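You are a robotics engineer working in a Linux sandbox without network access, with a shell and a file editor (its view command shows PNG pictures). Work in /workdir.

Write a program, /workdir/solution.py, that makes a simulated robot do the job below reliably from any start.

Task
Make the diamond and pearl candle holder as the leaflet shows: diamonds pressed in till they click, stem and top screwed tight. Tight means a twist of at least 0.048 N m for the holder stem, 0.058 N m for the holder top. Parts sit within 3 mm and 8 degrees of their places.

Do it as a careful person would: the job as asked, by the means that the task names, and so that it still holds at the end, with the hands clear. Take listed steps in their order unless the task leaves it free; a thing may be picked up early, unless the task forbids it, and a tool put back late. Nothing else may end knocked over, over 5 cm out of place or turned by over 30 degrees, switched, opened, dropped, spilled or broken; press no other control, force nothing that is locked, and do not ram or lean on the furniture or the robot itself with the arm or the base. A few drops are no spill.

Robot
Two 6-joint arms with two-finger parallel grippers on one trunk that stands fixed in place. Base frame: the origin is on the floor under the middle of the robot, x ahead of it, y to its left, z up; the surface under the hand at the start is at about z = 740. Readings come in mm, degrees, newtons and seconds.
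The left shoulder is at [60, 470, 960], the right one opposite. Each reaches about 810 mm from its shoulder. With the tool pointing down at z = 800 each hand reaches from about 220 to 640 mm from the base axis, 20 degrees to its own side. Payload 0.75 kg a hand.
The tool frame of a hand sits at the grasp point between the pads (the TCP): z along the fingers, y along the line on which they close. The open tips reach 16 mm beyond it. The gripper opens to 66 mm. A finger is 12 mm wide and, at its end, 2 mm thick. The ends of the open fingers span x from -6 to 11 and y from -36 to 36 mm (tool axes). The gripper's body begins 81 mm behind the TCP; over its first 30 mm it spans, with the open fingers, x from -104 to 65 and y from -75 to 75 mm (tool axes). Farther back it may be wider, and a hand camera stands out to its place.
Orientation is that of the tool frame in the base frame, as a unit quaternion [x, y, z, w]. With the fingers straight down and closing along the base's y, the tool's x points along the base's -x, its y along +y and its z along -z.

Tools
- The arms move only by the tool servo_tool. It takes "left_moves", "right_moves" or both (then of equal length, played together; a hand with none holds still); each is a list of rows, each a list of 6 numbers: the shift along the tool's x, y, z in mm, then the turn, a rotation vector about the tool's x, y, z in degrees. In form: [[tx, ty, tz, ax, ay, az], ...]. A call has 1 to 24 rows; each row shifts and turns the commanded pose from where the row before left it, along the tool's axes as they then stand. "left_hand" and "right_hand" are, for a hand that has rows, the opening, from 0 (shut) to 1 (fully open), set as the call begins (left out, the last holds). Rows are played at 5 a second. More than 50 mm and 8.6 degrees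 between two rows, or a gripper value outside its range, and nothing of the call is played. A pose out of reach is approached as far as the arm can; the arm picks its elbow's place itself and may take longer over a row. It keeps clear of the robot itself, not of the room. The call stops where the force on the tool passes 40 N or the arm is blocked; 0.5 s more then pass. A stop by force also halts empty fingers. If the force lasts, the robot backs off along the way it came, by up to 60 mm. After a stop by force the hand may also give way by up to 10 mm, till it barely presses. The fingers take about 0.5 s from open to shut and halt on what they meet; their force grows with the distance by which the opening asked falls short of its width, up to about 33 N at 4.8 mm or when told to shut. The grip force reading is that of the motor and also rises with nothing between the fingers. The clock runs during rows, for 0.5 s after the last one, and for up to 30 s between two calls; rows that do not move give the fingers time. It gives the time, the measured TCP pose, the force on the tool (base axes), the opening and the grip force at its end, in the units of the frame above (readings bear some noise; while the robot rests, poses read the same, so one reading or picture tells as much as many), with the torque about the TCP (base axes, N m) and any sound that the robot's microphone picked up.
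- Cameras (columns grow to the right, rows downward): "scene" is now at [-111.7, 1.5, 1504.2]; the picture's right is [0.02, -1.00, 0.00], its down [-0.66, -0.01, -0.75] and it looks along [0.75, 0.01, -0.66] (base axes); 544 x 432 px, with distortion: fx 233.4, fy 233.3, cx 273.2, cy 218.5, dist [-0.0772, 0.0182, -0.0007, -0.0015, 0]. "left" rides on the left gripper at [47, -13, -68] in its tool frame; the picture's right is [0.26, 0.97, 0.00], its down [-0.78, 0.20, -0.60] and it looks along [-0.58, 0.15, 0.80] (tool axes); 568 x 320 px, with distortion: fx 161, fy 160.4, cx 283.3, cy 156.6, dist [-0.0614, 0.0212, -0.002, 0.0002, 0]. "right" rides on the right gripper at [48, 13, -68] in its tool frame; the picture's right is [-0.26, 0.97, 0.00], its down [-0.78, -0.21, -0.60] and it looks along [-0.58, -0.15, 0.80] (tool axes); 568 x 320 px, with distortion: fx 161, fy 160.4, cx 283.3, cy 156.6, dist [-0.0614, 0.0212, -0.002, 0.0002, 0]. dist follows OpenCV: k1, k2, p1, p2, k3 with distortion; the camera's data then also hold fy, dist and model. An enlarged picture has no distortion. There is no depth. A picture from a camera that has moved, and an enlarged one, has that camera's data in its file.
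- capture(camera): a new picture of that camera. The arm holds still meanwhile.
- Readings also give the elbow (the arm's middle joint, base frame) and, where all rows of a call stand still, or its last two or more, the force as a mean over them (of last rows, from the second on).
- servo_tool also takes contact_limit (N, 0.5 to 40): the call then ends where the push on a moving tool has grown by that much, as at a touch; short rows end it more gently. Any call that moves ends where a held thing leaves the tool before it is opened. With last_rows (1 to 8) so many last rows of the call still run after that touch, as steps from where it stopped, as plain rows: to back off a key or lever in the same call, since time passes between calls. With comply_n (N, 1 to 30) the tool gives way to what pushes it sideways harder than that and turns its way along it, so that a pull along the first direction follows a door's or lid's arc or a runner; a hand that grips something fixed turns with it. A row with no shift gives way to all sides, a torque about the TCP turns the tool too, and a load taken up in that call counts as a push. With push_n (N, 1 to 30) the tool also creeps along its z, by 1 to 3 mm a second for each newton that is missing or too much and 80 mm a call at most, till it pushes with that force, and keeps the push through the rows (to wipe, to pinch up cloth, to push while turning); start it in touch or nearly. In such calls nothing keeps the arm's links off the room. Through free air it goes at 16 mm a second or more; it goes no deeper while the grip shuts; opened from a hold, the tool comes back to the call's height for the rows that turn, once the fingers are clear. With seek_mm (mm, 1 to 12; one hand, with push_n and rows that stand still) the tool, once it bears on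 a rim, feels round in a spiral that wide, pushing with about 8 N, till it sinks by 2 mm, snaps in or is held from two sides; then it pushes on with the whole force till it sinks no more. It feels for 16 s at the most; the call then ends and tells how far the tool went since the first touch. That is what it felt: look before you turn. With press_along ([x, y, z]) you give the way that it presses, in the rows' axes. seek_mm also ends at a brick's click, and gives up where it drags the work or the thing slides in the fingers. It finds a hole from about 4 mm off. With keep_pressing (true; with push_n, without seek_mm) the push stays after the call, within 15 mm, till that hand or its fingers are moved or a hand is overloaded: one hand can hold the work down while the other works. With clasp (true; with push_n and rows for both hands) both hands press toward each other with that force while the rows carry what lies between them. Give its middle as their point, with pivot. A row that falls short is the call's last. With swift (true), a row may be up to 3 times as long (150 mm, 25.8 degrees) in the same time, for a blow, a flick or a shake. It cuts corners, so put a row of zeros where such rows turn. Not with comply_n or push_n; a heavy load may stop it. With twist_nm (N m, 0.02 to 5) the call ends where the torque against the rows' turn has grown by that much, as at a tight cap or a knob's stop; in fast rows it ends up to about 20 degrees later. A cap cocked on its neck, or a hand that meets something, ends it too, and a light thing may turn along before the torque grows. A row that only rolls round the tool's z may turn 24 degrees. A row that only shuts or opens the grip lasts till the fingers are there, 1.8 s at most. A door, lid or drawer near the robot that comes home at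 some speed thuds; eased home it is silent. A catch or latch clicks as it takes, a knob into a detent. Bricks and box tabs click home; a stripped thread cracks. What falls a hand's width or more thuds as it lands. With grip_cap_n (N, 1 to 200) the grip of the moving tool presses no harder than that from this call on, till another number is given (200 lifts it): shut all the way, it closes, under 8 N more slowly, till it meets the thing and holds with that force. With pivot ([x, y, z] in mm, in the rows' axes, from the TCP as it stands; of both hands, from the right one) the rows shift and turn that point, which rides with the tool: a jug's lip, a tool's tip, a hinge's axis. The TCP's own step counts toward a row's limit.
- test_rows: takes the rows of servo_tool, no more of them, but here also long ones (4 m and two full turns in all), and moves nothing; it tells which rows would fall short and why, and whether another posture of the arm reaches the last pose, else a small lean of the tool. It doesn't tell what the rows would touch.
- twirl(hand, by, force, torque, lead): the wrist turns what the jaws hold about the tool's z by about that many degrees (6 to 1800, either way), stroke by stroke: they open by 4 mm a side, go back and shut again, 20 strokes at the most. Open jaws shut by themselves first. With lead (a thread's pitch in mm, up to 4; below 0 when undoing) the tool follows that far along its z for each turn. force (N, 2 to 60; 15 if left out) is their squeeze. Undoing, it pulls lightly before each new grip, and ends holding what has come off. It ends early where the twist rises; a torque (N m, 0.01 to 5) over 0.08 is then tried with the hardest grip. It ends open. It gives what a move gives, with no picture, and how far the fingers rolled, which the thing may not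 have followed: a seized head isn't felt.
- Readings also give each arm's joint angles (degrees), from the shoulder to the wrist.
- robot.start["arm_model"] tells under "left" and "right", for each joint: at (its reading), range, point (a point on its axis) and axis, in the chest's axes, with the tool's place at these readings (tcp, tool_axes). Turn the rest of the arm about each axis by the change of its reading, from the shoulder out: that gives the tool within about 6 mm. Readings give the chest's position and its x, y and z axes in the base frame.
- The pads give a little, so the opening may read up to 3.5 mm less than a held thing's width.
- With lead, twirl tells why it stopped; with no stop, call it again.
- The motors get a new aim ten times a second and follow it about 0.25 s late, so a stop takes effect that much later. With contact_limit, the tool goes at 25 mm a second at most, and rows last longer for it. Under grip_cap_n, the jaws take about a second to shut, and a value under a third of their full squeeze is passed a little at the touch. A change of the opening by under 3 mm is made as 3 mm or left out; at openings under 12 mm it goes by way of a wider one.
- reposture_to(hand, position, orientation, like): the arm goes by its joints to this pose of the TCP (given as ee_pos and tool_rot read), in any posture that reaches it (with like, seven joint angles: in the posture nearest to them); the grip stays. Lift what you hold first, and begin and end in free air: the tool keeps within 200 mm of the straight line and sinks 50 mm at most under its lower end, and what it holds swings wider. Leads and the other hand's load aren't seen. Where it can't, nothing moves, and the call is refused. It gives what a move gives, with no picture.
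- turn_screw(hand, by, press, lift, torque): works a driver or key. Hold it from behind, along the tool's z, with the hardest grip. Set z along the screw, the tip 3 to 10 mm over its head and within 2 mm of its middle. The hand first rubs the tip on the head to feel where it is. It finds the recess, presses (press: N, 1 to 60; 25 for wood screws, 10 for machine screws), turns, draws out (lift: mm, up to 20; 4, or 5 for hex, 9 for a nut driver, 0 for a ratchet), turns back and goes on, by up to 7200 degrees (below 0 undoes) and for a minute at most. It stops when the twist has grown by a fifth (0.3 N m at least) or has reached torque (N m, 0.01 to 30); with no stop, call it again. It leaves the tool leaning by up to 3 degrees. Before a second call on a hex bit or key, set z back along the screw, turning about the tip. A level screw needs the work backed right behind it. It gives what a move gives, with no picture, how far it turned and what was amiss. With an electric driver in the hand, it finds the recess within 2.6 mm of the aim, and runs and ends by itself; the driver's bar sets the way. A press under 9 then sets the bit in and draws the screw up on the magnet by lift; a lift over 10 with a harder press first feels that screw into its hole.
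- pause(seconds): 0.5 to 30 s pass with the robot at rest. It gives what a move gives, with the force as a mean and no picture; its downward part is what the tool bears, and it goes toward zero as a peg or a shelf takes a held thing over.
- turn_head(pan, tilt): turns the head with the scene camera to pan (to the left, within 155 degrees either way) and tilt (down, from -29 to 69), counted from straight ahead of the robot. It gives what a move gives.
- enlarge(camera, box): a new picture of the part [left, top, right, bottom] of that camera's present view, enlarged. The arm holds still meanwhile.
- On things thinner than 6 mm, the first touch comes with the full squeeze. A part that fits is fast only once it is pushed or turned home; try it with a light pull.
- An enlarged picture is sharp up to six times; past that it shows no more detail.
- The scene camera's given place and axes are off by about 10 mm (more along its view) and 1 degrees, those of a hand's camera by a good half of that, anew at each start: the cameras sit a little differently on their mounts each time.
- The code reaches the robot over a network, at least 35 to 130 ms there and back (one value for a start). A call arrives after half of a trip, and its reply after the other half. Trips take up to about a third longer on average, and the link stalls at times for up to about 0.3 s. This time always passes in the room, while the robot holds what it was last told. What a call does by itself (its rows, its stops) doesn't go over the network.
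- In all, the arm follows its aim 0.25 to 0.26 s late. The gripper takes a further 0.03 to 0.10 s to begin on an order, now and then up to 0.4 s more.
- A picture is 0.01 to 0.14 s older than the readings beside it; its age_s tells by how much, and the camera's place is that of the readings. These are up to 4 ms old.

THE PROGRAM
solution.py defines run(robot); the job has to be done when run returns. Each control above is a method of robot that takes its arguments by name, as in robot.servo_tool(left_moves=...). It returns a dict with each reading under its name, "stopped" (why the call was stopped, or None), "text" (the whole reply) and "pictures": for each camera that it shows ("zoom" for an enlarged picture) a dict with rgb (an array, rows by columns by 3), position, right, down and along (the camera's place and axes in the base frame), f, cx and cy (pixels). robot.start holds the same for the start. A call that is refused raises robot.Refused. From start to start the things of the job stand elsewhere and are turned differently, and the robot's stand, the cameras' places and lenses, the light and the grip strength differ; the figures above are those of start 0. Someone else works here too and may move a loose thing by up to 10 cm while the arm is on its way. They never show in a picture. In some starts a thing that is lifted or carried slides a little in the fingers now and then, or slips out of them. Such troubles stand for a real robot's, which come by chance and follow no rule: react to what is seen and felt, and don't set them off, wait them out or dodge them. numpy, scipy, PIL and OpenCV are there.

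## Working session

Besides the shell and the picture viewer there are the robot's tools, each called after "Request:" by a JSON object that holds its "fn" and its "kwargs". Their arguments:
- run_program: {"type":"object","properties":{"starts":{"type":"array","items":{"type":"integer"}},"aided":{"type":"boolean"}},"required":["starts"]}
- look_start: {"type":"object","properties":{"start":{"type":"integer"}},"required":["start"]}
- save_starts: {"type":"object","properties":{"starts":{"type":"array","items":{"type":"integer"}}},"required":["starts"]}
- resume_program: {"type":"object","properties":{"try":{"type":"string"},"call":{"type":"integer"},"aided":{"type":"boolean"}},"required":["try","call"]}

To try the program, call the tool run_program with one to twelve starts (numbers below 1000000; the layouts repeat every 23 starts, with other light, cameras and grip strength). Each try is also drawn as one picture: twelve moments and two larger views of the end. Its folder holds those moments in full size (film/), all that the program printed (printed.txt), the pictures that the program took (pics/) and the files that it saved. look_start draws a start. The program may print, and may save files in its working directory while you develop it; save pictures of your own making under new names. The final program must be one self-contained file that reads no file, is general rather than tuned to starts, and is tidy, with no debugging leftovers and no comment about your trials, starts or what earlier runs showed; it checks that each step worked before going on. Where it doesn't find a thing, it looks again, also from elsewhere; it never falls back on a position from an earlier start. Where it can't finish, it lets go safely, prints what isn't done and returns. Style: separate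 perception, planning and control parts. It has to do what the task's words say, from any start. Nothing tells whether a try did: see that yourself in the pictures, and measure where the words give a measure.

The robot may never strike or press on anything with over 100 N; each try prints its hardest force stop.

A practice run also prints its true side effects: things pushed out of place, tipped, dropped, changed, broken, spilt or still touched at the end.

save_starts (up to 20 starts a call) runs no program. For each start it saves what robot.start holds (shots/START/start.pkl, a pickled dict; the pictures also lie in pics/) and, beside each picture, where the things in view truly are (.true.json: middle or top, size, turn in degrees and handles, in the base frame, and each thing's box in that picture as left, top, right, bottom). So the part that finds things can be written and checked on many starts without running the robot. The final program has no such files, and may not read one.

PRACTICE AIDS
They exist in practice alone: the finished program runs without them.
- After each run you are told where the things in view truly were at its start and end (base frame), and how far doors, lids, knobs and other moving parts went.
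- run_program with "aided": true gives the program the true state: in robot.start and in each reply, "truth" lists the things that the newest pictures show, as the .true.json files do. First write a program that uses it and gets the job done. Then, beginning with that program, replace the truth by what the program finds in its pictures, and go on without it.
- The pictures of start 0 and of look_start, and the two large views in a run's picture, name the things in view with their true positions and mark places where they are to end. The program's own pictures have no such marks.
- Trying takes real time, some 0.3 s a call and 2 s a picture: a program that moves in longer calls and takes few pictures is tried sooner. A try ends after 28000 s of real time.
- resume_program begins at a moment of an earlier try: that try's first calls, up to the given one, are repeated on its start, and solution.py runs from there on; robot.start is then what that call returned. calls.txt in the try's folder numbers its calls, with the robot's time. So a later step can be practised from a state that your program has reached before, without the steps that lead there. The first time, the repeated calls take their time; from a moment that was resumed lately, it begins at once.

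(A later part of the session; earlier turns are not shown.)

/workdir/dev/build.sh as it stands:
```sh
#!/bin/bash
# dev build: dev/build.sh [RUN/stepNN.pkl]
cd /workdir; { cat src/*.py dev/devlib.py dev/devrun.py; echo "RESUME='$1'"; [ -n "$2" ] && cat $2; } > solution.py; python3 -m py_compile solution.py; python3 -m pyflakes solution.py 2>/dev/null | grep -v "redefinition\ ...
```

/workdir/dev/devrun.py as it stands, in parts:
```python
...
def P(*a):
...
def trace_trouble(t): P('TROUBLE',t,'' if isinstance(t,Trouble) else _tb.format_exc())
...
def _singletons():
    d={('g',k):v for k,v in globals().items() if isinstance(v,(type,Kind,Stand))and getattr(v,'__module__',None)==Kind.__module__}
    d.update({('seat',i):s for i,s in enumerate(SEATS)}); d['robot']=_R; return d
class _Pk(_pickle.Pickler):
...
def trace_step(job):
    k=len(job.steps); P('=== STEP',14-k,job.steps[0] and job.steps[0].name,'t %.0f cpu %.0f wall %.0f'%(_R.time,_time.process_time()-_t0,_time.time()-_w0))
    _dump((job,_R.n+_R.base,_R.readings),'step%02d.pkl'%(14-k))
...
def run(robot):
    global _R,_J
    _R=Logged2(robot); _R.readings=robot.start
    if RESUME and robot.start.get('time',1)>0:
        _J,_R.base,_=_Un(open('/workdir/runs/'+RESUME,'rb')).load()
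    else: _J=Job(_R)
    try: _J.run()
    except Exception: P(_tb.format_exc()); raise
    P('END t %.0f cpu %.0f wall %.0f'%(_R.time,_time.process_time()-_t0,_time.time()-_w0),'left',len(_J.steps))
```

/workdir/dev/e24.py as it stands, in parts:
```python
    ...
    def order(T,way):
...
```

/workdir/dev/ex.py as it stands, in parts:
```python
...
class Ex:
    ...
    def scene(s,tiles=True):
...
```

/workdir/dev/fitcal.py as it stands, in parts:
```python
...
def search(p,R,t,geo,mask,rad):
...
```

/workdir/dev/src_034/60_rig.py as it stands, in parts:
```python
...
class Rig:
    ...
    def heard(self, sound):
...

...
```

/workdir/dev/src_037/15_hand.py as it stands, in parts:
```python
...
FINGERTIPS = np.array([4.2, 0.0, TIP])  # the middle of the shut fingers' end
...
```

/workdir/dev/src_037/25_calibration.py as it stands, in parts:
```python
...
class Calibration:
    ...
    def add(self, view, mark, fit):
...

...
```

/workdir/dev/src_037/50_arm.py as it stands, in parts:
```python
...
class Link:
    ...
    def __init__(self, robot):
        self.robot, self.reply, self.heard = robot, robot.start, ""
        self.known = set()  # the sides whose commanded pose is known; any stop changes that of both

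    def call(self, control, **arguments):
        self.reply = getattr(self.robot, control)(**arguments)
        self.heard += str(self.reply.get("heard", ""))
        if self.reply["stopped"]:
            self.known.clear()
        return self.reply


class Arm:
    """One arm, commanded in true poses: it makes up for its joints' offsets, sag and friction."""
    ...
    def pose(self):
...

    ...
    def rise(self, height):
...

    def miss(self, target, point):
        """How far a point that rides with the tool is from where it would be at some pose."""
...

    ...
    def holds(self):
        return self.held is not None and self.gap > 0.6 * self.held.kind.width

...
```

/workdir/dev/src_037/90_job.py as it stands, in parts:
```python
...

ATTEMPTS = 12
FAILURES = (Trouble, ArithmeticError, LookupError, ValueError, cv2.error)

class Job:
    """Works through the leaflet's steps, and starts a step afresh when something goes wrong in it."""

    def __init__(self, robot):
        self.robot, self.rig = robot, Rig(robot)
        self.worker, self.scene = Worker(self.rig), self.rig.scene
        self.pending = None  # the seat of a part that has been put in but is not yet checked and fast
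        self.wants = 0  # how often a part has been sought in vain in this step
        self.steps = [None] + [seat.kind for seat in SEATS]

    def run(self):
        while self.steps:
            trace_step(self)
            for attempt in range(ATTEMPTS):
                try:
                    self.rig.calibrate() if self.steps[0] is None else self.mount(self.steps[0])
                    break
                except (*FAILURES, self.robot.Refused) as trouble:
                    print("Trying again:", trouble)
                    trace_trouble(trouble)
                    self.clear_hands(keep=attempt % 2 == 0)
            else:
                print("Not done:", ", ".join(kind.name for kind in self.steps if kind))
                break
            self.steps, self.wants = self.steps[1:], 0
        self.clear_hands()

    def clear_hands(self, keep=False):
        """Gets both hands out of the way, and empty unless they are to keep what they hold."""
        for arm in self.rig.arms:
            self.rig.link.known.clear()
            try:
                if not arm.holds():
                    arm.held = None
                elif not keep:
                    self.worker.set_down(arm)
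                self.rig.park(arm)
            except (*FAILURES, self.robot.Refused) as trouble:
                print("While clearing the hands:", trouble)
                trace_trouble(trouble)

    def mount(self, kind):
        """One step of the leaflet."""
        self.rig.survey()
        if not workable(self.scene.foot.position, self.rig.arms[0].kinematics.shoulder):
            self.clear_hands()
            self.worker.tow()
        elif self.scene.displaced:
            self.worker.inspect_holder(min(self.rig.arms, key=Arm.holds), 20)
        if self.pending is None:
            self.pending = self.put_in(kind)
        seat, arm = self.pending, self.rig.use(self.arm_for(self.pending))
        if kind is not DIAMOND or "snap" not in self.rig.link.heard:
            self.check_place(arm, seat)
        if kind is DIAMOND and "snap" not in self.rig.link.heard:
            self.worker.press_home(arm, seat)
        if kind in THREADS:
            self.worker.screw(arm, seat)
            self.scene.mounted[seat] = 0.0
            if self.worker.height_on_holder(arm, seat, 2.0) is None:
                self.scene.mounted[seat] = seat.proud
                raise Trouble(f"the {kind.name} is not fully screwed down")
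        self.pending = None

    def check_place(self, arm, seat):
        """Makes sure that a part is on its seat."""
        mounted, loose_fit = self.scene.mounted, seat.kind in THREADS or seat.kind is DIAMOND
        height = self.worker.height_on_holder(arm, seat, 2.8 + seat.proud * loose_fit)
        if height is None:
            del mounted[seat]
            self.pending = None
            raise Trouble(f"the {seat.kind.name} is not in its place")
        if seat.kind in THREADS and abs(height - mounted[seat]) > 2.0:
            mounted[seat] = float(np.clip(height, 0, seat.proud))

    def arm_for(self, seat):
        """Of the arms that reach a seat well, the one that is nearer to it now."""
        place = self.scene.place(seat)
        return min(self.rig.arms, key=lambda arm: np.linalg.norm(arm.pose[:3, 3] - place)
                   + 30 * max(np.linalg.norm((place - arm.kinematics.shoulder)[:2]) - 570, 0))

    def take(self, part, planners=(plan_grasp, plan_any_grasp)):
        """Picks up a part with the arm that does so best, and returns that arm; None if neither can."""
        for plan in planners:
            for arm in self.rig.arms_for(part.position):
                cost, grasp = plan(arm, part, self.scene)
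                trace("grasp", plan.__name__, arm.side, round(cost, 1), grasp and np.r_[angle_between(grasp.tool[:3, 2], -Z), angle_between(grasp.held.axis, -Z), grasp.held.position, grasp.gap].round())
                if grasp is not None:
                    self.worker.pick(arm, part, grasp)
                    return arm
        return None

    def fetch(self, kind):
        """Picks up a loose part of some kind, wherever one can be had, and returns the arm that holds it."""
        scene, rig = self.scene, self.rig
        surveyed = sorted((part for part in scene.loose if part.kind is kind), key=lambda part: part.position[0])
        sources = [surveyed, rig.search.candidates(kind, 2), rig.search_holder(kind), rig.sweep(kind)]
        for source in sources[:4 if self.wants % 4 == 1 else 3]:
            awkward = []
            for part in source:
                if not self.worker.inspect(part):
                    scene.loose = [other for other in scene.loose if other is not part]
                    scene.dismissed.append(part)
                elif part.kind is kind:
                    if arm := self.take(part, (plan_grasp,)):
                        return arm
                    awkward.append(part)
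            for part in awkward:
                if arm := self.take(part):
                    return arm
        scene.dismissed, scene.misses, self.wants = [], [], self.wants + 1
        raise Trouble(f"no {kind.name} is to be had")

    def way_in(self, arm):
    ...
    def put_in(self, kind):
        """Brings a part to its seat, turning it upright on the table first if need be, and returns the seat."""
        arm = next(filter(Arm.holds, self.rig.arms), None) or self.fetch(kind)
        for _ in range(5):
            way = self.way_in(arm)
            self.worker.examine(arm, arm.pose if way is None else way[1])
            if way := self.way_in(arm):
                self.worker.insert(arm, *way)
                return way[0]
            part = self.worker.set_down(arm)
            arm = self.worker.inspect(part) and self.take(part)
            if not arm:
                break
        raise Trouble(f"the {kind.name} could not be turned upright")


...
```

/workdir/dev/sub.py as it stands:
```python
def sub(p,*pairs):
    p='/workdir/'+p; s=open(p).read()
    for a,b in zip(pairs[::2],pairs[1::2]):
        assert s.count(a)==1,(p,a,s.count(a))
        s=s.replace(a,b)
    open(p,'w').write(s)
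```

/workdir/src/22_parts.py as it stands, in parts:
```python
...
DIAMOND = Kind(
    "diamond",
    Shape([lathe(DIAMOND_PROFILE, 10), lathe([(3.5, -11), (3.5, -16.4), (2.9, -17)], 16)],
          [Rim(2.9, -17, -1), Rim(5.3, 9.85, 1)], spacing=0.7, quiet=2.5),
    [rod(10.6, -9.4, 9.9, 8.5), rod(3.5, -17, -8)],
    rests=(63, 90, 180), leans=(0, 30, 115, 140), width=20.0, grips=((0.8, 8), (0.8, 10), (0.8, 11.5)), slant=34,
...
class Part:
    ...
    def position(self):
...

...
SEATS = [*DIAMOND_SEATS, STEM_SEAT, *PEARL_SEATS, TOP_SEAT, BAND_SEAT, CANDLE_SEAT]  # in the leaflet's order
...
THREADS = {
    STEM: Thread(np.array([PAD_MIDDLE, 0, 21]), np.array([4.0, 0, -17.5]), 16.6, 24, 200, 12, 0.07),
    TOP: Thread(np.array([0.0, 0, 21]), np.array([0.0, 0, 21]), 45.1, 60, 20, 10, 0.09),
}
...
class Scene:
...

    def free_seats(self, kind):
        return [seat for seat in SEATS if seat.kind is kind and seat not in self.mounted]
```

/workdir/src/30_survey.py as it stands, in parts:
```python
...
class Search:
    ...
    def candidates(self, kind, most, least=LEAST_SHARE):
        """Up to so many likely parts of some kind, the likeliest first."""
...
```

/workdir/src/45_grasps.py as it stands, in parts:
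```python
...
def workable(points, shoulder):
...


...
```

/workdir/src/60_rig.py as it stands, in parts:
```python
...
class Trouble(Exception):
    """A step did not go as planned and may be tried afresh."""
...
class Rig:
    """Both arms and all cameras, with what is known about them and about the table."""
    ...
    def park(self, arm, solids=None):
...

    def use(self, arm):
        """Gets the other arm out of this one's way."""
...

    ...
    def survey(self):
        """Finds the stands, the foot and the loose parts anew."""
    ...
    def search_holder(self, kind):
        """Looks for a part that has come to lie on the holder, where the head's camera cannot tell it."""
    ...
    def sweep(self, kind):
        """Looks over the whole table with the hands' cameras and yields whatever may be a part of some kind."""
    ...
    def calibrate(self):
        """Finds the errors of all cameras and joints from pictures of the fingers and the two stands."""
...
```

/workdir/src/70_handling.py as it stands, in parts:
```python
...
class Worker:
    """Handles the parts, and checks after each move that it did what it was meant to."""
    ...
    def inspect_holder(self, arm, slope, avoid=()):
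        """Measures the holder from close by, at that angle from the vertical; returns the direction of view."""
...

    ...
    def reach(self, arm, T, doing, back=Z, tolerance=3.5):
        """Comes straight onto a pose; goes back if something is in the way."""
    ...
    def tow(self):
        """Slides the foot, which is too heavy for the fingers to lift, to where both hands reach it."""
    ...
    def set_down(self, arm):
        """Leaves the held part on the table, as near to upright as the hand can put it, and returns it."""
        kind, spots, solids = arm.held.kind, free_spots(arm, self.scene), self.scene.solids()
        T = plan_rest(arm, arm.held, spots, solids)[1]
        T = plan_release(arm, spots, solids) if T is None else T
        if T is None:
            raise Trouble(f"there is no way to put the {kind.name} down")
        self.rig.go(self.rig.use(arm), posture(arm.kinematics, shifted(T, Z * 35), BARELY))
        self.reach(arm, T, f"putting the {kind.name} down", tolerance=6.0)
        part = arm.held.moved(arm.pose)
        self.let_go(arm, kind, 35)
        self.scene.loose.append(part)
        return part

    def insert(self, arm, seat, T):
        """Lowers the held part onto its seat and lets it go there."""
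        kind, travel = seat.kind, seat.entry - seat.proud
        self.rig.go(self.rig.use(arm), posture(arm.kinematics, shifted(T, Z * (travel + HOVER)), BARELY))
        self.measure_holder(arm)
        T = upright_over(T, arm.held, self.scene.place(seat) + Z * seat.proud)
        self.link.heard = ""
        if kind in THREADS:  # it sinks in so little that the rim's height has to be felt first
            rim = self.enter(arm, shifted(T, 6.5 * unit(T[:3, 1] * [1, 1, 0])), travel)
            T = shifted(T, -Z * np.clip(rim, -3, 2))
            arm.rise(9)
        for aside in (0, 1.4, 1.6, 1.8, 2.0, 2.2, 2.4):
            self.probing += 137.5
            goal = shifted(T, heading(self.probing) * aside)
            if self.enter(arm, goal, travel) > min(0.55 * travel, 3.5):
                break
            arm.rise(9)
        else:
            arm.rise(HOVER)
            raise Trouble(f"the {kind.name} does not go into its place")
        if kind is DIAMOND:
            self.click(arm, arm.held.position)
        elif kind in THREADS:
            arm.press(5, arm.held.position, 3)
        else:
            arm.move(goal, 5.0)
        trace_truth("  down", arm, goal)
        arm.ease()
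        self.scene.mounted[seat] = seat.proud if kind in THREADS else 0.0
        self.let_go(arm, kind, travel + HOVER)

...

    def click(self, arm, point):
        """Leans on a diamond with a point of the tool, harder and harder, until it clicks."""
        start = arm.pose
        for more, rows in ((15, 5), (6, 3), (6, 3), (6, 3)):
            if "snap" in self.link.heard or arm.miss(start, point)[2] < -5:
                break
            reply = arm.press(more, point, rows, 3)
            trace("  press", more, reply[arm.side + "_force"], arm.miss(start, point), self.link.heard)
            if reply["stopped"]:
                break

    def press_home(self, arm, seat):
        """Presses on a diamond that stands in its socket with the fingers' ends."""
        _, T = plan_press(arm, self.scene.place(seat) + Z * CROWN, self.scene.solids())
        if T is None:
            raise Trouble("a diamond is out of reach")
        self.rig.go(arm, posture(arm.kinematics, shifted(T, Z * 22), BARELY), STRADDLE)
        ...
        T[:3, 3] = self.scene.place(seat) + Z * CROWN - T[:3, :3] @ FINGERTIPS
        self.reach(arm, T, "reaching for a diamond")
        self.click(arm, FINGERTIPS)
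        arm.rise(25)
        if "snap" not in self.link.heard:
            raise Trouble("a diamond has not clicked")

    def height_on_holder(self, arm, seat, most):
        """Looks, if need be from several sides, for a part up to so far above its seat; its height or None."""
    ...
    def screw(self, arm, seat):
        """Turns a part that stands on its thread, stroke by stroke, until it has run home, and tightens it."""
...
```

```bash
cd /workdir; cp -r src dev/src_039; python3 - <<'EOF'
exec(open('dev/sub.py').read())
s=open('src/90_job.py').read()
a=s.index('class Job:'); b=s.index('    def check_place(')
new='''class Job:
    """Works through the leaflet's steps, and starts a step afresh when something goes wrong in it."""

    def __init__(self, robot):
        self.rig, self.failures = Rig(robot), (*FAILURES, robot.Refused)
        self.worker, self.scene, self.link = Worker(self.rig), self.rig.scene, self.rig.link
        self.fast = set()  # the seats whose parts are checked and fast; diamonds are counted by their clicks instead
        self.unheard = 0  # diamonds that were pressed again and again without a click
        self.attempts = self.wants = 0  # in this step: how often it was begun, and a part was sought in vain
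        self.missing = False  # a part has gone missing that may have fallen into its seat

    def run(self):
        fewest = len(SEATS)
        while self.to_do() and self.attempts < ATTEMPTS:
            trace_step(self)
            self.attempts += 1
            try:
                self.mount(self.to_do()[0])
            except self.failures as trouble:
                print("Trying again:", trouble)
                trace_trouble(trouble)
                self.clear_hands(keep=self.attempts % 2 == 1)
            if len(self.to_do()) < fewest:
                fewest, self.attempts, self.wants = len(self.to_do()), 0, 0
        self.clear_hands()
        undone = ["a diamond's click"] * self.unheard + [kind.name for kind in self.to_do()]
        print("Not done: " + ", ".join(undone) if undone else "The candle holder is made.")

    def to_do(self):
        """The kinds of the parts that are not yet fast, in the leaflet's order."""
        diamonds = min(self.link.clicks + self.unheard, len(self.scene.taken_seats(DIAMOND)))
        return [seat.kind for seat in SEATS[diamonds:] if seat not in self.fast]

    def unsure(self, kind):
        """The taken seats of some kind whose parts are not known to be fast, the latest first."""
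        seats = [seat for seat in reversed(self.scene.taken_seats(kind)) if seat not in self.fast]
        return [] if kind is DIAMOND and self.link.clicks + self.unheard >= len(seats) else seats

    def clear_hands(self, keep=False):
        """Gets both hands out of the way, and empty unless they may keep a part that is needed next."""
        needed = [kind for kind in self.to_do()[:1] if keep and not self.unsure(kind)]
        for arm in self.rig.arms:
            self.link.known.clear()
            try:
                if arm.held:
                    self.link.call("pause", seconds=1.5)
                if arm.held and not arm.holds():
                    arm.held, self.missing = None, math.dist(arm.pose[:2, 3], self.scene.foot.position[:2]) < 60
                elif arm.held and arm.held.kind not in needed:
                    self.worker.set_down(arm)
                self.rig.park(arm)
            except self.failures as trouble:
                print("While clearing the hands:", trouble)
                trace_trouble(trouble)

    def mount(self, kind):
        """One step of the leaflet."""
        self.find_holder()
        missing, self.missing = self.missing, False
        if missing and kind is not DIAMOND and not self.unsure(kind):
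            self.scene.occupy(self.scene.free_seats(kind)[0])
        if not self.unsure(kind):
            self.put_in(kind)
        for seat in self.unsure(kind):
            if self.unsure(kind):
                self.fasten(self.rig.use(self.arm_for(seat)), seat)
        if self.unsure(kind):
            if self.attempts < ATTEMPTS / 2:
                raise Trouble("a diamond has not clicked")
            self.unheard += 1

    def find_holder(self):
        """Looks over the table, and brings the holder to where it can be worked on."""
        if not self.scene.stands:
            self.rig.calibrate()
        self.rig.survey()
        if not workable(self.scene.foot.position, self.rig.arms[0].kinematics.shoulder):
            self.clear_hands()
            self.worker.tow()
        elif self.scene.displaced:
            self.worker.inspect_holder(min(self.rig.arms, key=Arm.holds), 20)

    def fasten(self, arm, seat):
        """Checks a part that has been put in, and presses or screws it home."""
        self.check_place(arm, seat)
        if seat.kind is DIAMOND:
            self.worker.press_home(arm, seat)
            return
        if seat.kind in THREADS:
            self.worker.screw(arm, seat)
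            self.scene.mounted[seat] = 0.0
            if self.worker.height_on_holder(arm, seat, 2.0) is None:
                self.scene.occupy(seat)
                raise Trouble(f"the {seat.kind.name} is not fully screwed down")
        self.fast.add(seat)

'''
open('src/90_job.py','w').write(s[:a]+new+s[b:])
sub('src/90_job.py',
'''            del mounted[seat]
            self.pending = None
''','''            del mounted[seat]
''',
'''        sources = [surveyed, rig.search.candidates(kind, 2), rig.search_holder(kind), rig.sweep(kind)]
        for source in sources[:4 if self.wants % 4 == 1 else 3]:
''','''        sources = [surveyed, rig.search.candidates(kind, 2)]
        sources.insert(0 if self.attempts > 1 else 2, rig.search_holder(kind))
        for source in sources + [rig.sweep(kind)] * (self.wants % 4 == 2):
''',
'''        scene.dismissed, scene.misses, self.wants = [], [], self.wants + 1
''','''        scene.dismissed, scene.misses, self.wants = [], [], self.wants + 1
        self.missing = self.wants % 4 == 2
''',
'''turning it upright on the table first if need be, and returns the seat."""''','''turning it upright on the table first if need be."""''',
'''                self.worker.insert(arm, *way)
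                return way[0]
''','''                self.worker.insert(arm, *way)
                return
''',
'ATTEMPTS = 12','ATTEMPTS = 14')
sub('src/22_parts.py',
'''    def free_seats(self, kind):
''','''    def occupy(self, seat):
        self.mounted[seat] = seat.proud if seat.kind in THREADS else 0.0

    def taken_seats(self, kind):
        return [seat for seat in self.mounted if seat.kind is kind]

    def free_seats(self, kind):
''')
sub('src/50_arm.py',
'''        self.robot, self.reply, self.heard = robot, robot.start, ""
''','''        self.robot, self.reply = robot, robot.start
        self.clicks = 0  # how many diamonds were heard to snap in, less those that were heard to pop out again
''',
'''        self.heard += str(self.reply.get("heard", ""))
''','''        heard = str(self.reply.get("heard", ""))
        self.clicks = max(self.clicks + heard.count("snap") - heard.count("pop"), 0)
''',
'''self.gap > 0.6 * self.held.kind.width''','''self.gap > 3.0''')
sub('src/70_handling.py',
'''        self.link.heard = ""
        if kind in THREADS:''','''        clicks = self.link.clicks
        if kind in THREADS:''',
'''            self.click(arm, arm.held.position)
''','''            self.click(arm, arm.held.position, clicks)
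''',
'''        self.scene.mounted[seat] = seat.proud if kind in THREADS else 0.0
''','''        self.scene.occupy(seat)
''',
'''    def click(self, arm, point):
        """Leans on a diamond with a point of the tool, harder and harder, until it clicks."""''',
'''    def click(self, arm, point, clicks):
        """Leans on a diamond with a point of the tool, harder and harder, until more than so many have clicked."""''',
'''if "snap" in self.link.heard or arm.miss''','''if self.link.clicks > clicks or arm.miss''',
'''arm.miss(start, point), self.link.heard)''','''arm.miss(start, point), self.link.clicks)''',
'''        self.reach(arm, T, "reaching for a diamond")
        self.click(arm, FINGERTIPS)
        arm.rise(25)
        if "snap" not in self.link.heard:
            raise Trouble("a diamond has not clicked")
''','''        clicks = self.link.clicks
        self.reach(arm, T, "reaching for a diamond")
        self.click(arm, FINGERTIPS, clicks)
        arm.rise(25)
''',
'''down", tolerance=6.0)''','''down", tolerance=14.0)''')
sub('dev/devrun.py',
'''    k=len(job.steps); P('=== STEP',14-k,job.steps[0] and job.steps[0].name,''','''    if job.attempts: return
    k=len(job.to_do()); P('=== STEP',14-k,job.to_do()[0].name,''',
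'''len(_J.steps))''','''len(_J.to_do()),'unheard',_J.unheard)''')
EOF
grep -n "heard" src/*.py | grep -v unheard; grep -n "def plan_press" -A22 src/45_grasps.py; grep -n "def plan_mount" -A40 src/45_grasps.py
```

```text
src/50_arm.py:13:        self.clicks = 0  # how many diamonds were heard to snap in, less those that were heard to pop out again
src/50_arm.py:18:        heard = str(self.reply.get("heard", ""))
src/50_arm.py:19:        self.clicks = max(self.clicks + heard.count("snap") - heard.count("pop"), 0)
102:def plan_press(arm, point, solids):
103-    """The cost and tool pose of the best way to set the nearly shut fingers' ends about a point."""
104-    options = [(tilt, pose(R, point - R @ FINGERTIPS)) for tilt in (0, 10) for R in tool_orientations((tilt,), 20)]
105-    return cheapest(options, lambda T: stroke_cost(arm, shifted(T, Z * 4), Z * 18, STRADDLE, solids), 10)
106-
107-
108-def wound_back(arm, position, local):
109-    """The upright tool pose, its wrist wound back for a stroke, that has a point of the tool at some place."""
110-    q = arm.kinematics.solve(pose(DOWNWARD, position - DOWNWARD @ local))
111-    R = DOWNWARD @ rotation(Z * (0 if q is None else -STROKE / 2 - q[5] * arm.kinematics.signs[5]))
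112-    return pose(R, position - R @ local)
113-
114-
115-def between_diamonds(arm, scene, seat):
116-    """The tool pose that holds the stem's collar with each finger's back to a diamond, where there is most room."""
117-    local, place = THREADS[STEM].tightening, scene.place(seat)
118-    R = wound_back(arm, place, local)[:3, :3]
119-    R = R @ rotation(Z * ((azimuth_of(R[:, 1]) - azimuth_of(scene.foot.T[:3, 0])) % 60))
120-    return pose(R, place - R @ local)
121-
122-
123-def free_spots(arm, scene, without=()):
124-    """Some free places on the table at which a hand can lean every way."""
46:def plan_mount(arm, held, seats, scene):
47-    """The cost, and the seat and tool pose, of the best way to bring a held part to one of some seats."""
48-    options = []
49-    for seat in seats:
50-        nearness = 0.15 * (700 - np.linalg.norm(scene.place(seat) - arm.kinematics.shoulder))
51-        options += [(nearness, (seat, T)) for T in carrying_poses(held, scene.place(seat) + Z * seat.proud, 0)]
52-    solids, gap = scene.solids(), release_gap(held.kind)
53-    return cheapest(options, lambda way: stroke_cost(arm, way[1], Z * (way[0].entry + HOVER), gap, solids))
54-
55-
56-def upright_over(tool, held, position):
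57-    """The nearest tool pose that has a held part upright at some place."""
58-    R = turn_onto(tool[:3, :3] @ held.axis, Z) @ tool[:3, :3]
59-    return pose(R, position - R @ held.position)
60-
61-
62-def plan_showing(arm, T, scene):
63-    """A posture, like the tool pose T and near it, in which the camera sees the held part against bare table."""
64-    held, solids = arm.held, scene.solids()
65-    sight = unit(T[:3, :3] @ (held.position - arm.calibration.mount(arm.side)[:3, 3]))
66-    upward = turn_onto(sight, heading(azimuth_of(sight), max(angle_between(sight, Z), 135)))
67-    R, sight = upward @ T[:3, :3], upward @ sight
68-    spots = box(range(240, 600, 20), arm.sign * np.arange(-140, 520, 20), (TABLE + 5,))
69-    lack = np.maximum(1.8 * held.kind.radius + 25 - scene.room(spots), 0)
70-    spheres, options = arm.spheres(arm.gap), []
71-    for height in held.kind.radius + np.array([30, 65, 110]):
72-        for place, cost in zip(spots + sight * height / sight[2] - R @ held.position, 8 * lack + 0.5 * height):
73-            options.append((cost + 0.3 * np.linalg.norm(place - T[:3, 3]), pose(R, place)))
74-
75-    def extra(shown):
76-        free = posture(arm.kinematics, shown, 3.0) is not None and clearance(spheres, shown, solids) > 15
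77-        return 0.0 if free else math.inf
78-
79-    shown = cheapest(options, extra)[1]
80-    return None if shown is None else posture(arm.kinematics, shown, 3.0)
81-
82-
83-def plan_sighting(arm, T, scene, avoid):
84-    """A short straight shift from the tool pose T, unlike those in `avoid`, that brings the foot into full view."""
85-    marks = transform(scene.foot.T, np.vstack([circle(50, 6, 24), circle(RING, 18, 12)]))
86-    spheres, solids = arm.spheres(arm.gap), scene.solids()
```

```bash
cd /workdir; python3 - <<'EOF'
exec(open('dev/sub.py').read())
sub('dev/devrun.py',"d['robot']=_R; return d","d['robot']=_R; d['refused']=getattr(_R,'Refused',None) or 'none'; return d")
EOF
dev/build.sh "" dev/x39.py; grep -n "_R\b" dev/cases.py | head
```

```text
(no output)
```

Request:
{"fn": "run_program", "kwargs": {"starts": [23,26,28,25,27,29,30,31], "aided": true}}

```text
start 23: the program ran to its end; ended at 1927 s after 1156 calls; force stops 0; side effects: none; picture: runs/040_start23/film.png
truly, at the start (base frame, mm): holder foot middle [524.0, -93.0, 749.0], turned 24.0 degrees; large white pearl middle [457.0, -255.0, 762.0], turned -80.0 degrees; large pink pearl middle [441.0, -326.0, 762.0], turned 176.0 degrees; large white pearl middle [522.0, -368.0, 762.0], turned -18.0 degrees; pearl band middle [602.0, -350.0, 759.0], turned -80.0 degrees; votive candle middle [540.0, -424.0, 767.0], turned 127.0 degrees; large diamond middle [505.0, 285.0, 750.0], turned -106.0 degrees; large diamond middle [474.0, 121.0, 761.0], turned -91.0 degrees; large diamond middle [344.0, 57.0, 750.0], turned -37.0 degrees; large diamond middle [485.0, 211.0, 753.0], turned 117.0 degrees; large diamond middle [423.0, 141.0, 750.0], turned -111.0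 degrees; large diamond middle [523.0, 68.0, 761.0], turned -91.0 degrees; holder stem middle [584.0, 119.0, 793.0], turned -91.0 degrees; holder top middle [566.0, -268.0, 776.0], turned -34.0 degrees; diamond stand middle [529.0, 120.0, 747.0], turned -91.0 degrees; pearl stand middle [536.0, -303.0, 750.0], turned -80.0 degrees
truly, at the end (base frame, mm): holder foot middle [308.0, -28.0, 749.0], turned 33.0 degrees; large white pearl middle [309.0, -28.0, 778.0], turned -40.0 degrees; large pink pearl middle [308.0, -27.0, 799.0], turned -68.0 degrees; large white pearl middle [308.0, -28.0, 820.0], turned 172.0 degrees; pearl band middle [605.0, -347.0, 759.0], turned -80.0 degrees; votive candle middle [540.0, -424.0, 767.0], turned 127.0 degrees; large diamond middle [280.0, -14.0, 763.0], turned 38.0 degrees; large diamond middle [336.0, -42.0, 763.0], turned 171.0 degrees; large diamond middle [309.0, -59.0, 763.0], turned 115.0 degrees; large diamond middle [334.0, -11.0, 763.0], turned 25.0 degrees; large diamond middle [307.0, 3.0, 763.0], turned -163.0 degrees; large diamond middle [282.0, -44.0, 763.0], turned -109.0 degrees; holder stem middle [308.0, -28.0, 794.0], turned -152.0 degrees; holder top middle [481.0, -492.0, 763.0], turned -125.0 degrees; pearl stand middle [538.0, -300.0, 750.0], turned -80.0 degrees
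Trying again: putting the diamond down: the held thing has left the tool
Trying again: no diamond is to be had
Trying again: no diamond is to be had
Trying again: lifting the white pearl: the held thing has left the tool
Trying again: moving the right arm: the held thing has left the tool
Trying again: the pink pearl is not in its place
Trying again: the white pearl does not go into its place
Trying again: lifting the holder top: the held thing has left the tool
Trying again: the holder top does not go into its place
Trying again: no holder top is to be had
Trying again: no holder top is to be had
Trying again: the holder is no longer where it was
Trying again: the holder is no longer where it was
Trying again: the holder is no longer where it was
Trying again: the holder is no longer where it was
Trying again: the holder is no longer where it was
Trying again: the holder is no longer where it was
Trying again: the holder is no longer where it was
Trying again: the holder is no longer where it was
Trying again: the holder is no longer where it was
Trying again: the holder is no longer where it was
Not done: holder top, pearl band, candle

start 26: the program ran to its end; ended at 1667 s after 928 calls; force stops 0; side effects: none; picture: runs/040_start26/film.png
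truly, at the start (base frame, mm): holder foot middle [469.0, -4.0, 749.0], turned -172.0 degrees; large white pearl middle [493.0, -122.0, 762.0], turned -108.0 degrees; large pink pearl middle [587.0, -206.0, 762.0], turned -138.0 degrees; large white pearl middle [483.0, -356.0, 750.0], turned 44.0 degrees; pearl band middle [584.0, -313.0, 755.0], turned 134.0 degrees; votive candle middle [506.0, -267.0, 779.0], turned 104.0 degrees; large diamond middle [599.0, 356.0, 749.0], turned -87.0 degrees; large diamond middle [465.0, 220.0, 761.0], turned -90.0 degrees; large diamond middle [465.0, 168.0, 761.0], turned -90.0 degrees; large diamond middle [457.0, 335.0, 749.0], turned 53.0 degrees; large diamond middle [626.0, 168.0, 753.0], turned -34.0 degrees; large diamond middle [515.0, 168.0, 761.0], turned -90.0 degrees; holder stem middle [575.0, 220.0, 793.0], turned -90.0 degrees; holder top middle [520.0, 107.0, 764.0], turned -113.0 degrees; diamond stand middle [520.0, 220.0, 747.0], turned -90.0 degrees
truly, at the end (base frame, mm): holder foot middle [343.0, 7.0, 749.0], turned -154.0 degrees; large white pearl middle [343.0, 8.0, 820.0], turned -92.0 degrees; large pink pearl middle [342.0, 8.0, 799.0], turned -132.0 degrees; large white pearl middle [343.0, 7.0, 778.0], turned 159.0 degrees; pearl band middle [343.0, 7.0, 857.0], turned 93.0 degrees; votive candle middle [343.0, 7.0, 878.0], turned 74.0 degrees; large diamond middle [345.0, 38.0, 763.0], turned -125.0 degrees; large diamond middle [341.0, -24.0, 763.0], turned -104.0 degrees; large diamond middle [371.0, 21.0, 763.0], turned -123.0 degrees; large diamond middle [368.0, -10.0, 763.0], turned 0.0 degrees; large diamond middle [317.0, 25.0, 763.0], turned -73.0 degrees; large diamond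 middle [315.0, -6.0, 763.0], turned -140.0 degrees; holder stem middle [343.0, 7.0, 794.0], turned -85.0 degrees; holder top middle [343.0, 7.0, 854.0], turned -137.0 degrees; diamond stand middle [519.0, 220.0, 747.0], turned -90.0 degrees; pearl stand middle [536.0, -203.0, 750.0], turned -85.0 degrees
Trying again: moving the left arm: the held thing has left the tool
Trying again: the holder stem is not in its place
Trying again: moving the right arm: the held thing has left the tool
Trying again: bringing the pink pearl to its place: the held thing has left the tool
Trying again: no pearl band is to be had
Trying again: bringing the pearl band to its place: the held thing has left the tool
The candle holder is made.

start 28: the program ran to its end; ended at 1697 s after 970 calls; force stops 0; side effects: none; picture: runs/040_start28/film.png
truly, at the start (base frame, mm): holder foot middle [527.0, 36.0, 749.0], turned -88.0 degrees; large white pearl middle [514.0, -55.0, 751.0], turned 177.0 degrees; large pink pearl middle [395.0, -278.0, 750.0], turned 127.0 degrees; large white pearl middle [452.0, -327.0, 750.0], turned 86.0 degrees; pearl band middle [537.0, -269.0, 759.0], turned -150.0 degrees; votive candle middle [590.0, -192.0, 779.0], turned 135.0 degrees; large diamond middle [497.0, 351.0, 750.0], turned -9.0 degrees; large diamond middle [465.0, 220.0, 761.0], turned -90.0 degrees; large diamond middle [333.0, 171.0, 750.0], turned 5.0 degrees; large diamond middle [574.0, 340.0, 750.0], turned 53.0 degrees; large diamond middle [515.0, 220.0, 761.0], turned -90.0 degrees; large diamond middle [515.0, 168.0, 761.0], turned -90.0 degrees; holder stem middle [575.0, 220.0, 793.0], turned -90.0 degrees; holder top middle [569.0, -104.0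, 776.0], turned -46.0 degrees; diamond stand middle [520.0, 220.0, 747.0], turned -90.0 degrees; pearl stand middle [535.0, -200.0, 750.0], turned -90.0 degrees
truly, at the end (base frame, mm): holder foot middle [345.0, -1.0, 749.0], turned -96.0 degrees; large white pearl middle [346.0, -1.0, 820.0], turned -50.0 degrees; large pink pearl middle [346.0, -2.0, 799.0], turned 94.0 degrees; large white pearl middle [345.0, -2.0, 778.0], turned -52.0 degrees; pearl band middle [346.0, -2.0, 857.0], turned 155.0 degrees; votive candle middle [344.0, 1.0, 878.0], turned 157.0 degrees; large diamond middle [374.0, 11.0, 763.0], turned 62.0 degrees; large diamond middle [370.0, -20.0, 763.0], turned -152.0 degrees; large diamond middle [342.0, -32.0, 763.0], turned 13.0 degrees; large diamond middle [320.0, 17.0, 763.0], turned 44.0 degrees; large diamond middle [349.0, 29.0, 763.0], turned -63.0 degrees; large diamond middle [317.0, -14.0, 763.0], turned -107.0 degrees; holder stem middle [345.0, -1.0, 794.0], turned -67.0 degrees; holder top middle [345.0, -1.0, 854.0], turned -42.0 degrees; diamond stand middle [519.0, 223.0, 747.0], turned -88.0 degrees; pearl stand middle [535.0, -200.0, 750.0], turned -90.0 degrees
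Trying again: lifting the holder stem: the held thing has left the tool
Trying again: lifting the white pearl: the held thing has left the tool
Trying again: the white pearl does not go into its place
Trying again: the white pearl does not go into its place
Trying again: lifting the holder top: the held thing has left the tool
The candle holder is made.

start 25: the program ran to its end; ended at 1848 s after 1031 calls; force stops 0; side effects: none; picture: runs/040_start25/film.png
truly, at the start (base frame, mm): holder foot middle [556.0, -10.0, 749.0], turned 133.0 degrees; large white pearl middle [495.0, -126.0, 751.0], turned 15.0 degrees; large pink pearl middle [600.0, -304.0, 762.0], turned 150.0 degrees; large white pearl middle [443.0, -329.0, 762.0], turned -2.0 degrees; pearl band middle [531.0, -312.0, 759.0], turned 88.0 degrees; votive candle middle [510.0, -379.0, 767.0], turned -112.0 degrees; large diamond middle [518.0, 331.0, 750.0], turned 153.0 degrees; large diamond middle [465.0, 170.0, 761.0], turned -90.0 degrees; large diamond middle [465.0, 118.0, 761.0], turned -90.0 degrees; large diamond middle [533.0, 278.0, 750.0], turned -50.0 degrees; large diamond middle [382.0, 137.0, 750.0], turned 90.0 degrees; large diamond middle [515.0, 118.0, 761.0], turned -90.0 degrees; holder stem middle [575.0, 170.0, 793.0], turned -90.0 degrees; holder top middle [593.0, -195.0, 776.0], turned -90.0 degrees; diamond stand middle [520.0, 170.0, 747.0], turned -90.0 degrees
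truly, at the end (base frame, mm): holder foot middle [337.0, -5.0, 749.0], turned 144.0 degrees; large white pearl middle [337.0, -5.0, 820.0], turned -35.0 degrees; large pink pearl middle [337.0, -5.0, 799.0], turned -160.0 degrees; large white pearl middle [338.0, -5.0, 778.0], turned 62.0 degrees; pearl band middle [338.0, -5.0, 857.0], turned 103.0 degrees; votive candle middle [338.0, -6.0, 878.0], turned -177.0 degrees; large diamond middle [313.0, 14.0, 763.0], turned 38.0 degrees; large diamond middle [366.0, 8.0, 763.0], turned -81.0 degrees; large diamond middle [334.0, -36.0, 763.0], turned -139.0 degrees; large diamond middle [341.0, 26.0, 763.0], turned -165.0 degrees; large diamond middle [362.0, -23.0, 763.0], turned 69.0 degrees; large diamond middle [309.0, -17.0, 763.0], turned -111.0 degrees; holder stem middle [337.0, -5.0, 794.0], turned -136.0 degrees; holder top middle [337.0, -5.0, 854.0], turned -41.0 degrees; pearl stand middle [535.0, -250.0, 750.0], turned -90.0 degrees
Trying again: lifting the diamond: the held thing has left the tool
Trying again: moving the right arm: the held thing has left the tool
Trying again: moving the right arm: the held thing has left the tool
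Trying again: lifting the candle: the held thing has left the tool
Trying again: the fingers missed the candle
Trying again: reaching for the candle: something is in the way
Trying again: reaching for the candle: something is in the way
The candle holder is made.

start 27: the program ran to its end; ended at 1572 s after 900 calls; force stops 0; side effects: none; picture: runs/040_start27/film.png
truly, at the start (base frame, mm): holder foot middle [574.0, -21.0, 749.0], turned -48.0 degrees; large white pearl middle [536.0, -212.0, 762.0], turned -114.0 degrees; large pink pearl middle [500.0, -381.0, 751.0], turned -54.0 degrees; large white pearl middle [565.0, -319.0, 762.0], turned 3.0 degrees; pearl band middle [639.0, -384.0, 747.0], turned 135.0 degrees; votive candle middle [598.0, -241.0, 779.0], turned -41.0 degrees; large diamond middle [588.0, 277.0, 750.0], turned 6.0 degrees; large diamond middle [515.0, 170.0, 761.0], turned -90.0 degrees; large diamond middle [515.0, 118.0, 761.0], turned -90.0 degrees; large diamond middle [559.0, 334.0, 750.0], turned 111.0 degrees; large diamond middle [475.0, 126.0, 754.0], turned -168.0 degrees; large diamond middle [639.0, 27.0, 750.0], turned 83.0 degrees; holder stem middle [625.0, 170.0, 793.0], turned -90.0 degrees; holder top middle [623.0, -164.0, 776.0], turned -59.0 degrees; diamond stand middle [570.0, 170.0, 747.0], turned -90.0 degrees; pearl stand middle [589.0, -254.0, 750.0], turned -91.0 degrees
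truly, at the end (base frame, mm): holder foot middle [353.0, -9.0, 749.0], turned -46.0 degrees; large white pearl middle [536.0, -212.0, 762.0], turned -114.0 degrees; large pink pearl middle [500.0, -381.0, 751.0], turned -54.0 degrees; large white pearl middle [565.0, -319.0, 762.0], turned 3.0 degrees; pearl band middle [639.0, -384.0, 747.0], turned 135.0 degrees; votive candle middle [598.0, -241.0, 779.0], turned -41.0 degrees; large diamond middle [331.0, 13.0, 763.0], turned 8.0 degrees; large diamond middle [383.0, -1.0, 763.0], turned 158.0 degrees; large diamond middle [345.0, -39.0, 763.0], turned -42.0 degrees; large diamond middle [323.0, -16.0, 763.0], turned 170.0 degrees; large diamond middle [375.0, -31.0, 763.0], turned 107.0 degrees; large diamond middle [361.0, 21.0, 763.0], turned -144.0 degrees; holder stem middle [347.0, -30.0, 779.0], turned 173.0 degrees; holder top middle [623.0, -164.0, 776.0], turned -59.0 degrees; pearl stand middle [589.0, -254.0, 750.0], turned -91.0 degrees
Trying again: lifting the diamond: the held thing has left the tool
Trying again: moving the left arm: the held thing has left the tool
Trying again: the holder is no longer where it was
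Trying again: the holder is no longer where it was
Trying again: the holder is no longer where it was
Trying again: the holder is no longer where it was
Trying again: the holder is no longer where it was
Trying again: the holder is no longer where it was
Trying again: the holder is no longer where it was
Trying again: the holder is no longer where it was
Trying again: the holder is no longer where it was
Trying again: the holder is no longer where it was
Trying again: the holder stem is not in its place
Trying again: no holder stem is to be had
Trying again: no holder stem is to be had
Not done: holder stem, white pearl, pink pearl, white pearl, holder top, pearl band, candle

start 29: the program ran to its end; ended at 1772 s after 1062 calls; force stops 0; side effects: none; picture: runs/040_start29/film.png
truly, at the start (base frame, mm): holder foot middle [466.0, -73.0, 749.0], turned 36.0 degrees; large white pearl middle [546.0, -278.0, 762.0], turned 90.0 degrees; large pink pearl middle [501.0, -348.0, 762.0], turned 177.0 degrees; large white pearl middle [463.0, -314.0, 762.0], turned 79.0 degrees; pearl band middle [448.0, -452.0, 747.0], turned 158.0 degrees; votive candle middle [523.0, -426.0, 767.0], turned 3.0 degrees; large diamond middle [467.0, 271.0, 750.0], turned -50.0 degrees; large diamond middle [486.0, 17.0, 753.0], turned -74.0 degrees; large diamond middle [609.0, 30.0, 750.0], turned 32.0 degrees; large diamond middle [515.0, 305.0, 750.0], turned 99.0 degrees; large diamond middle [515.0, 120.0, 761.0], turned -90.0 degrees; large diamond middle [590.0, -118.0, 750.0], turned -101.0 degrees; holder stem middle [575.0, 120.0, 793.0], turned -90.0 degrees; holder top middle [575.0, -222.0, 776.0], turned -179.0 degrees; diamond stand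 middle [520.0, 120.0, 747.0], turned -90.0 degrees
truly, at the end (base frame, mm): holder foot middle [344.0, -12.0, 749.0], turned 38.0 degrees; large white pearl middle [344.0, -12.0, 820.0], turned 125.0 degrees; large pink pearl middle [344.0, -12.0, 799.0], turned -166.0 degrees; large white pearl middle [344.0, -12.0, 778.0], turned 112.0 degrees; pearl band middle [448.0, -452.0, 747.0], turned 158.0 degrees; votive candle middle [523.0, -426.0, 767.0], turned 3.0 degrees; large diamond middle [349.0, -43.0, 763.0], turned 92.0 degrees; large diamond middle [373.0, -24.0, 763.0], turned -102.0 degrees; large diamond middle [315.0, -1.0, 763.0], turned 27.0 degrees; large diamond middle [320.0, -31.0, 763.0], turned -149.0 degrees; large diamond middle [368.0, 7.0, 763.0], turned -123.0 degrees; large diamond middle [340.0, 19.0, 763.0], turned -46.0 degrees; holder stem middle [344.0, -12.0, 794.0], turned -125.0 degrees; holder top middle [410.0, -309.0, 765.0], turned -171.0 degrees; pearl stand middle [535.0, -300.0, 750.0], turned -90.0 degrees
Trying again: lifting the diamond: the held thing has left the tool
Trying again: bringing the pink pearl to its place: the held thing has left the tool
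Trying again: the holder is no longer where it was
Trying again: the holder is no longer where it was
Trying again: the holder is no longer where it was
Trying again: the holder is no longer where it was
Trying again: the holder is no longer where it was
Trying again: the holder is no longer where it was
Trying again: the holder is no longer where it was
Trying again: the holder is no longer where it was
Trying again: the holder is no longer where it was
Trying again: the holder is no longer where it was
Trying again: the holder is no longer where it was
Trying again: the holder is no longer where it was
Trying again: the holder is no longer where it was
Trying again: the holder is no longer where it was
Not done: holder top, pearl band, candle

start 30: the program ran to its end; ended at 1766 s after 990 calls; force stops 0; side effects: none; picture: runs/040_start30/film.png
truly, at the start (base frame, mm): holder foot middle [504.0, -50.0, 749.0], turned -90.0 degrees; large white pearl middle [465.0, -158.0, 762.0], turned 127.0 degrees; large pink pearl middle [520.0, -259.0, 762.0], turned 60.0 degrees; large white pearl middle [452.0, -254.0, 762.0], turned 163.0 degrees; pearl band middle [604.0, -348.0, 759.0], turned -104.0 degrees; votive candle middle [454.0, -396.0, 758.0], turned -179.0 degrees; large diamond middle [438.0, 305.0, 750.0], turned 150.0 degrees; large diamond middle [410.0, 149.0, 753.0], turned -149.0 degrees; large diamond middle [465.0, 118.0, 761.0], turned -90.0 degrees; large diamond middle [486.0, 312.0, 750.0], turned 67.0 degrees; large diamond middle [515.0, 170.0, 761.0], turned -90.0 degrees; large diamond middle [543.0, 47.0, 750.0], turned 117.0 degrees; holder stem middle [575.0, 170.0, 793.0], turned -90.0 degrees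; holder top middle [535.0, -154.0, 776.0], turned 155.0 degrees; pearl stand middle [535.0, -250.0, 750.0], turned -90.0 degrees; diamond stand middle [520.0, 170.0, 747.0], turned -90.0 degrees
truly, at the end (base frame, mm): holder foot middle [350.0, -11.0, 749.0], turned -82.0 degrees; large white pearl middle [350.0, -10.0, 820.0], turned 121.0 degrees; large pink pearl middle [350.0, -10.0, 799.0], turned 64.0 degrees; large white pearl middle [350.0, -11.0, 778.0], turned -149.0 degrees; pearl band middle [351.0, -11.0, 857.0], turned -34.0 degrees; votive candle middle [350.0, -11.0, 878.0], turned -144.0 degrees; large diamond middle [379.0, -22.0, 763.0], turned 83.0 degrees; large diamond middle [354.0, -41.0, 763.0], turned 117.0 degrees; large diamond middle [326.0, -30.0, 763.0], turned -128.0 degrees; large diamond middle [374.0, 8.0, 763.0], turned 58.0 degrees; large diamond middle [321.0, 1.0, 763.0], turned -156.0 degrees; large diamond middle [346.0, 20.0, 763.0], turned -167.0 degrees; holder stem middle [350.0, -11.0, 794.0], turned -127.0 degrees; holder top middle [350.0, -11.0, 854.0], turned -155.0 degrees; pearl stand middle [535.0, -250.0, 750.0], turned -90.0 degrees; diamond stand middle [519.0, 173.0, 747.0], turned -88.0 degrees
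Trying again: lifting the diamond: the held thing has left the tool
Trying again: lifting the holder stem: the held thing has left the tool
Trying again: the white pearl is not in its place
Trying again: lifting the pink pearl: the held thing has left the tool
Trying again: no pink pearl is to be had
Trying again: moving the right arm: the held thing has left the tool
The candle holder is made.

start 31: the program ran to its end; ended at 1804 s after 975 calls; force stops 0; side effects: none; picture: runs/040_start31/film.png
truly, at the start (base frame, mm): holder foot middle [512.0, -13.0, 749.0], turned 90.0 degrees; large white pearl middle [647.0, -191.0, 750.0], turned -86.0 degrees; large pink pearl middle [508.0, -303.0, 762.0], turned -15.0 degrees; large white pearl middle [600.0, -383.0, 750.0], turned 141.0 degrees; pearl band middle [443.0, -361.0, 754.0], turned -73.0 degrees; votive candle middle [516.0, -408.0, 767.0], turned 157.0 degrees; large diamond middle [602.0, 287.0, 750.0], turned -83.0 degrees; large diamond middle [407.0, 227.0, 749.0], turned 176.0 degrees; large diamond middle [613.0, 156.0, 753.0], turned -30.0 degrees; large diamond middle [494.0, 314.0, 750.0], turned -156.0 degrees; large diamond middle [454.0, 67.0, 753.0], turned -92.0 degrees; large diamond middle [595.0, 40.0, 750.0], turned 103.0 degrees; holder stem middle [575.0, 170.0, 793.0], turned -90.0 degrees; holder top middle [570.0, -152.0, 776.0], turned -44.0 degrees; diamond stand middle [520.0, 170.0, 747.0], turned -90.0 degrees; pearl stand middle [535.0, -250.0, 750.0], turned -90.0 degrees
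truly, at the end (base frame, mm): holder foot middle [342.0, -8.0, 749.0], turned 117.0 degrees; large pink pearl middle [342.0, -8.0, 799.0], turned 29.0 degrees; large white pearl middle [342.0, -8.0, 778.0], turned -132.0 degrees; pearl band middle [342.0, -8.0, 857.0], turned 1.0 degrees; votive candle middle [341.0, -8.0, 878.0], turned 141.0 degrees; large diamond middle [311.0, -6.0, 763.0], turned 44.0 degrees; large diamond middle [359.0, 18.0, 763.0], turned 154.0 degrees; large diamond middle [328.0, 20.0, 763.0], turned -146.0 degrees; large diamond middle [373.0, -9.0, 763.0], turned 89.0 degrees; large diamond middle [356.0, -35.0, 763.0], turned -102.0 degrees; large diamond middle [325.0, -34.0, 763.0], turned -178.0 degrees; holder stem middle [342.0, -8.0, 794.0], turned -112.0 degrees; holder top middle [342.0, -8.0, 854.0], turned 0.0 degrees; pearl stand middle [535.0, -250.0, 750.0], turned -90.0 degrees; diamond stand middle [519.0, 170.0, 747.0], turned -90.0 degrees
Trying again: moving the left arm: the held thing has left the tool
Trying again: moving the right arm: the held thing has left the tool
Trying again: moving the right arm: the held thing has left the tool
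Trying again: no pearl band is to be had
Trying again: moving the right arm: the held thing has left the tool
The candle holder is made.
```

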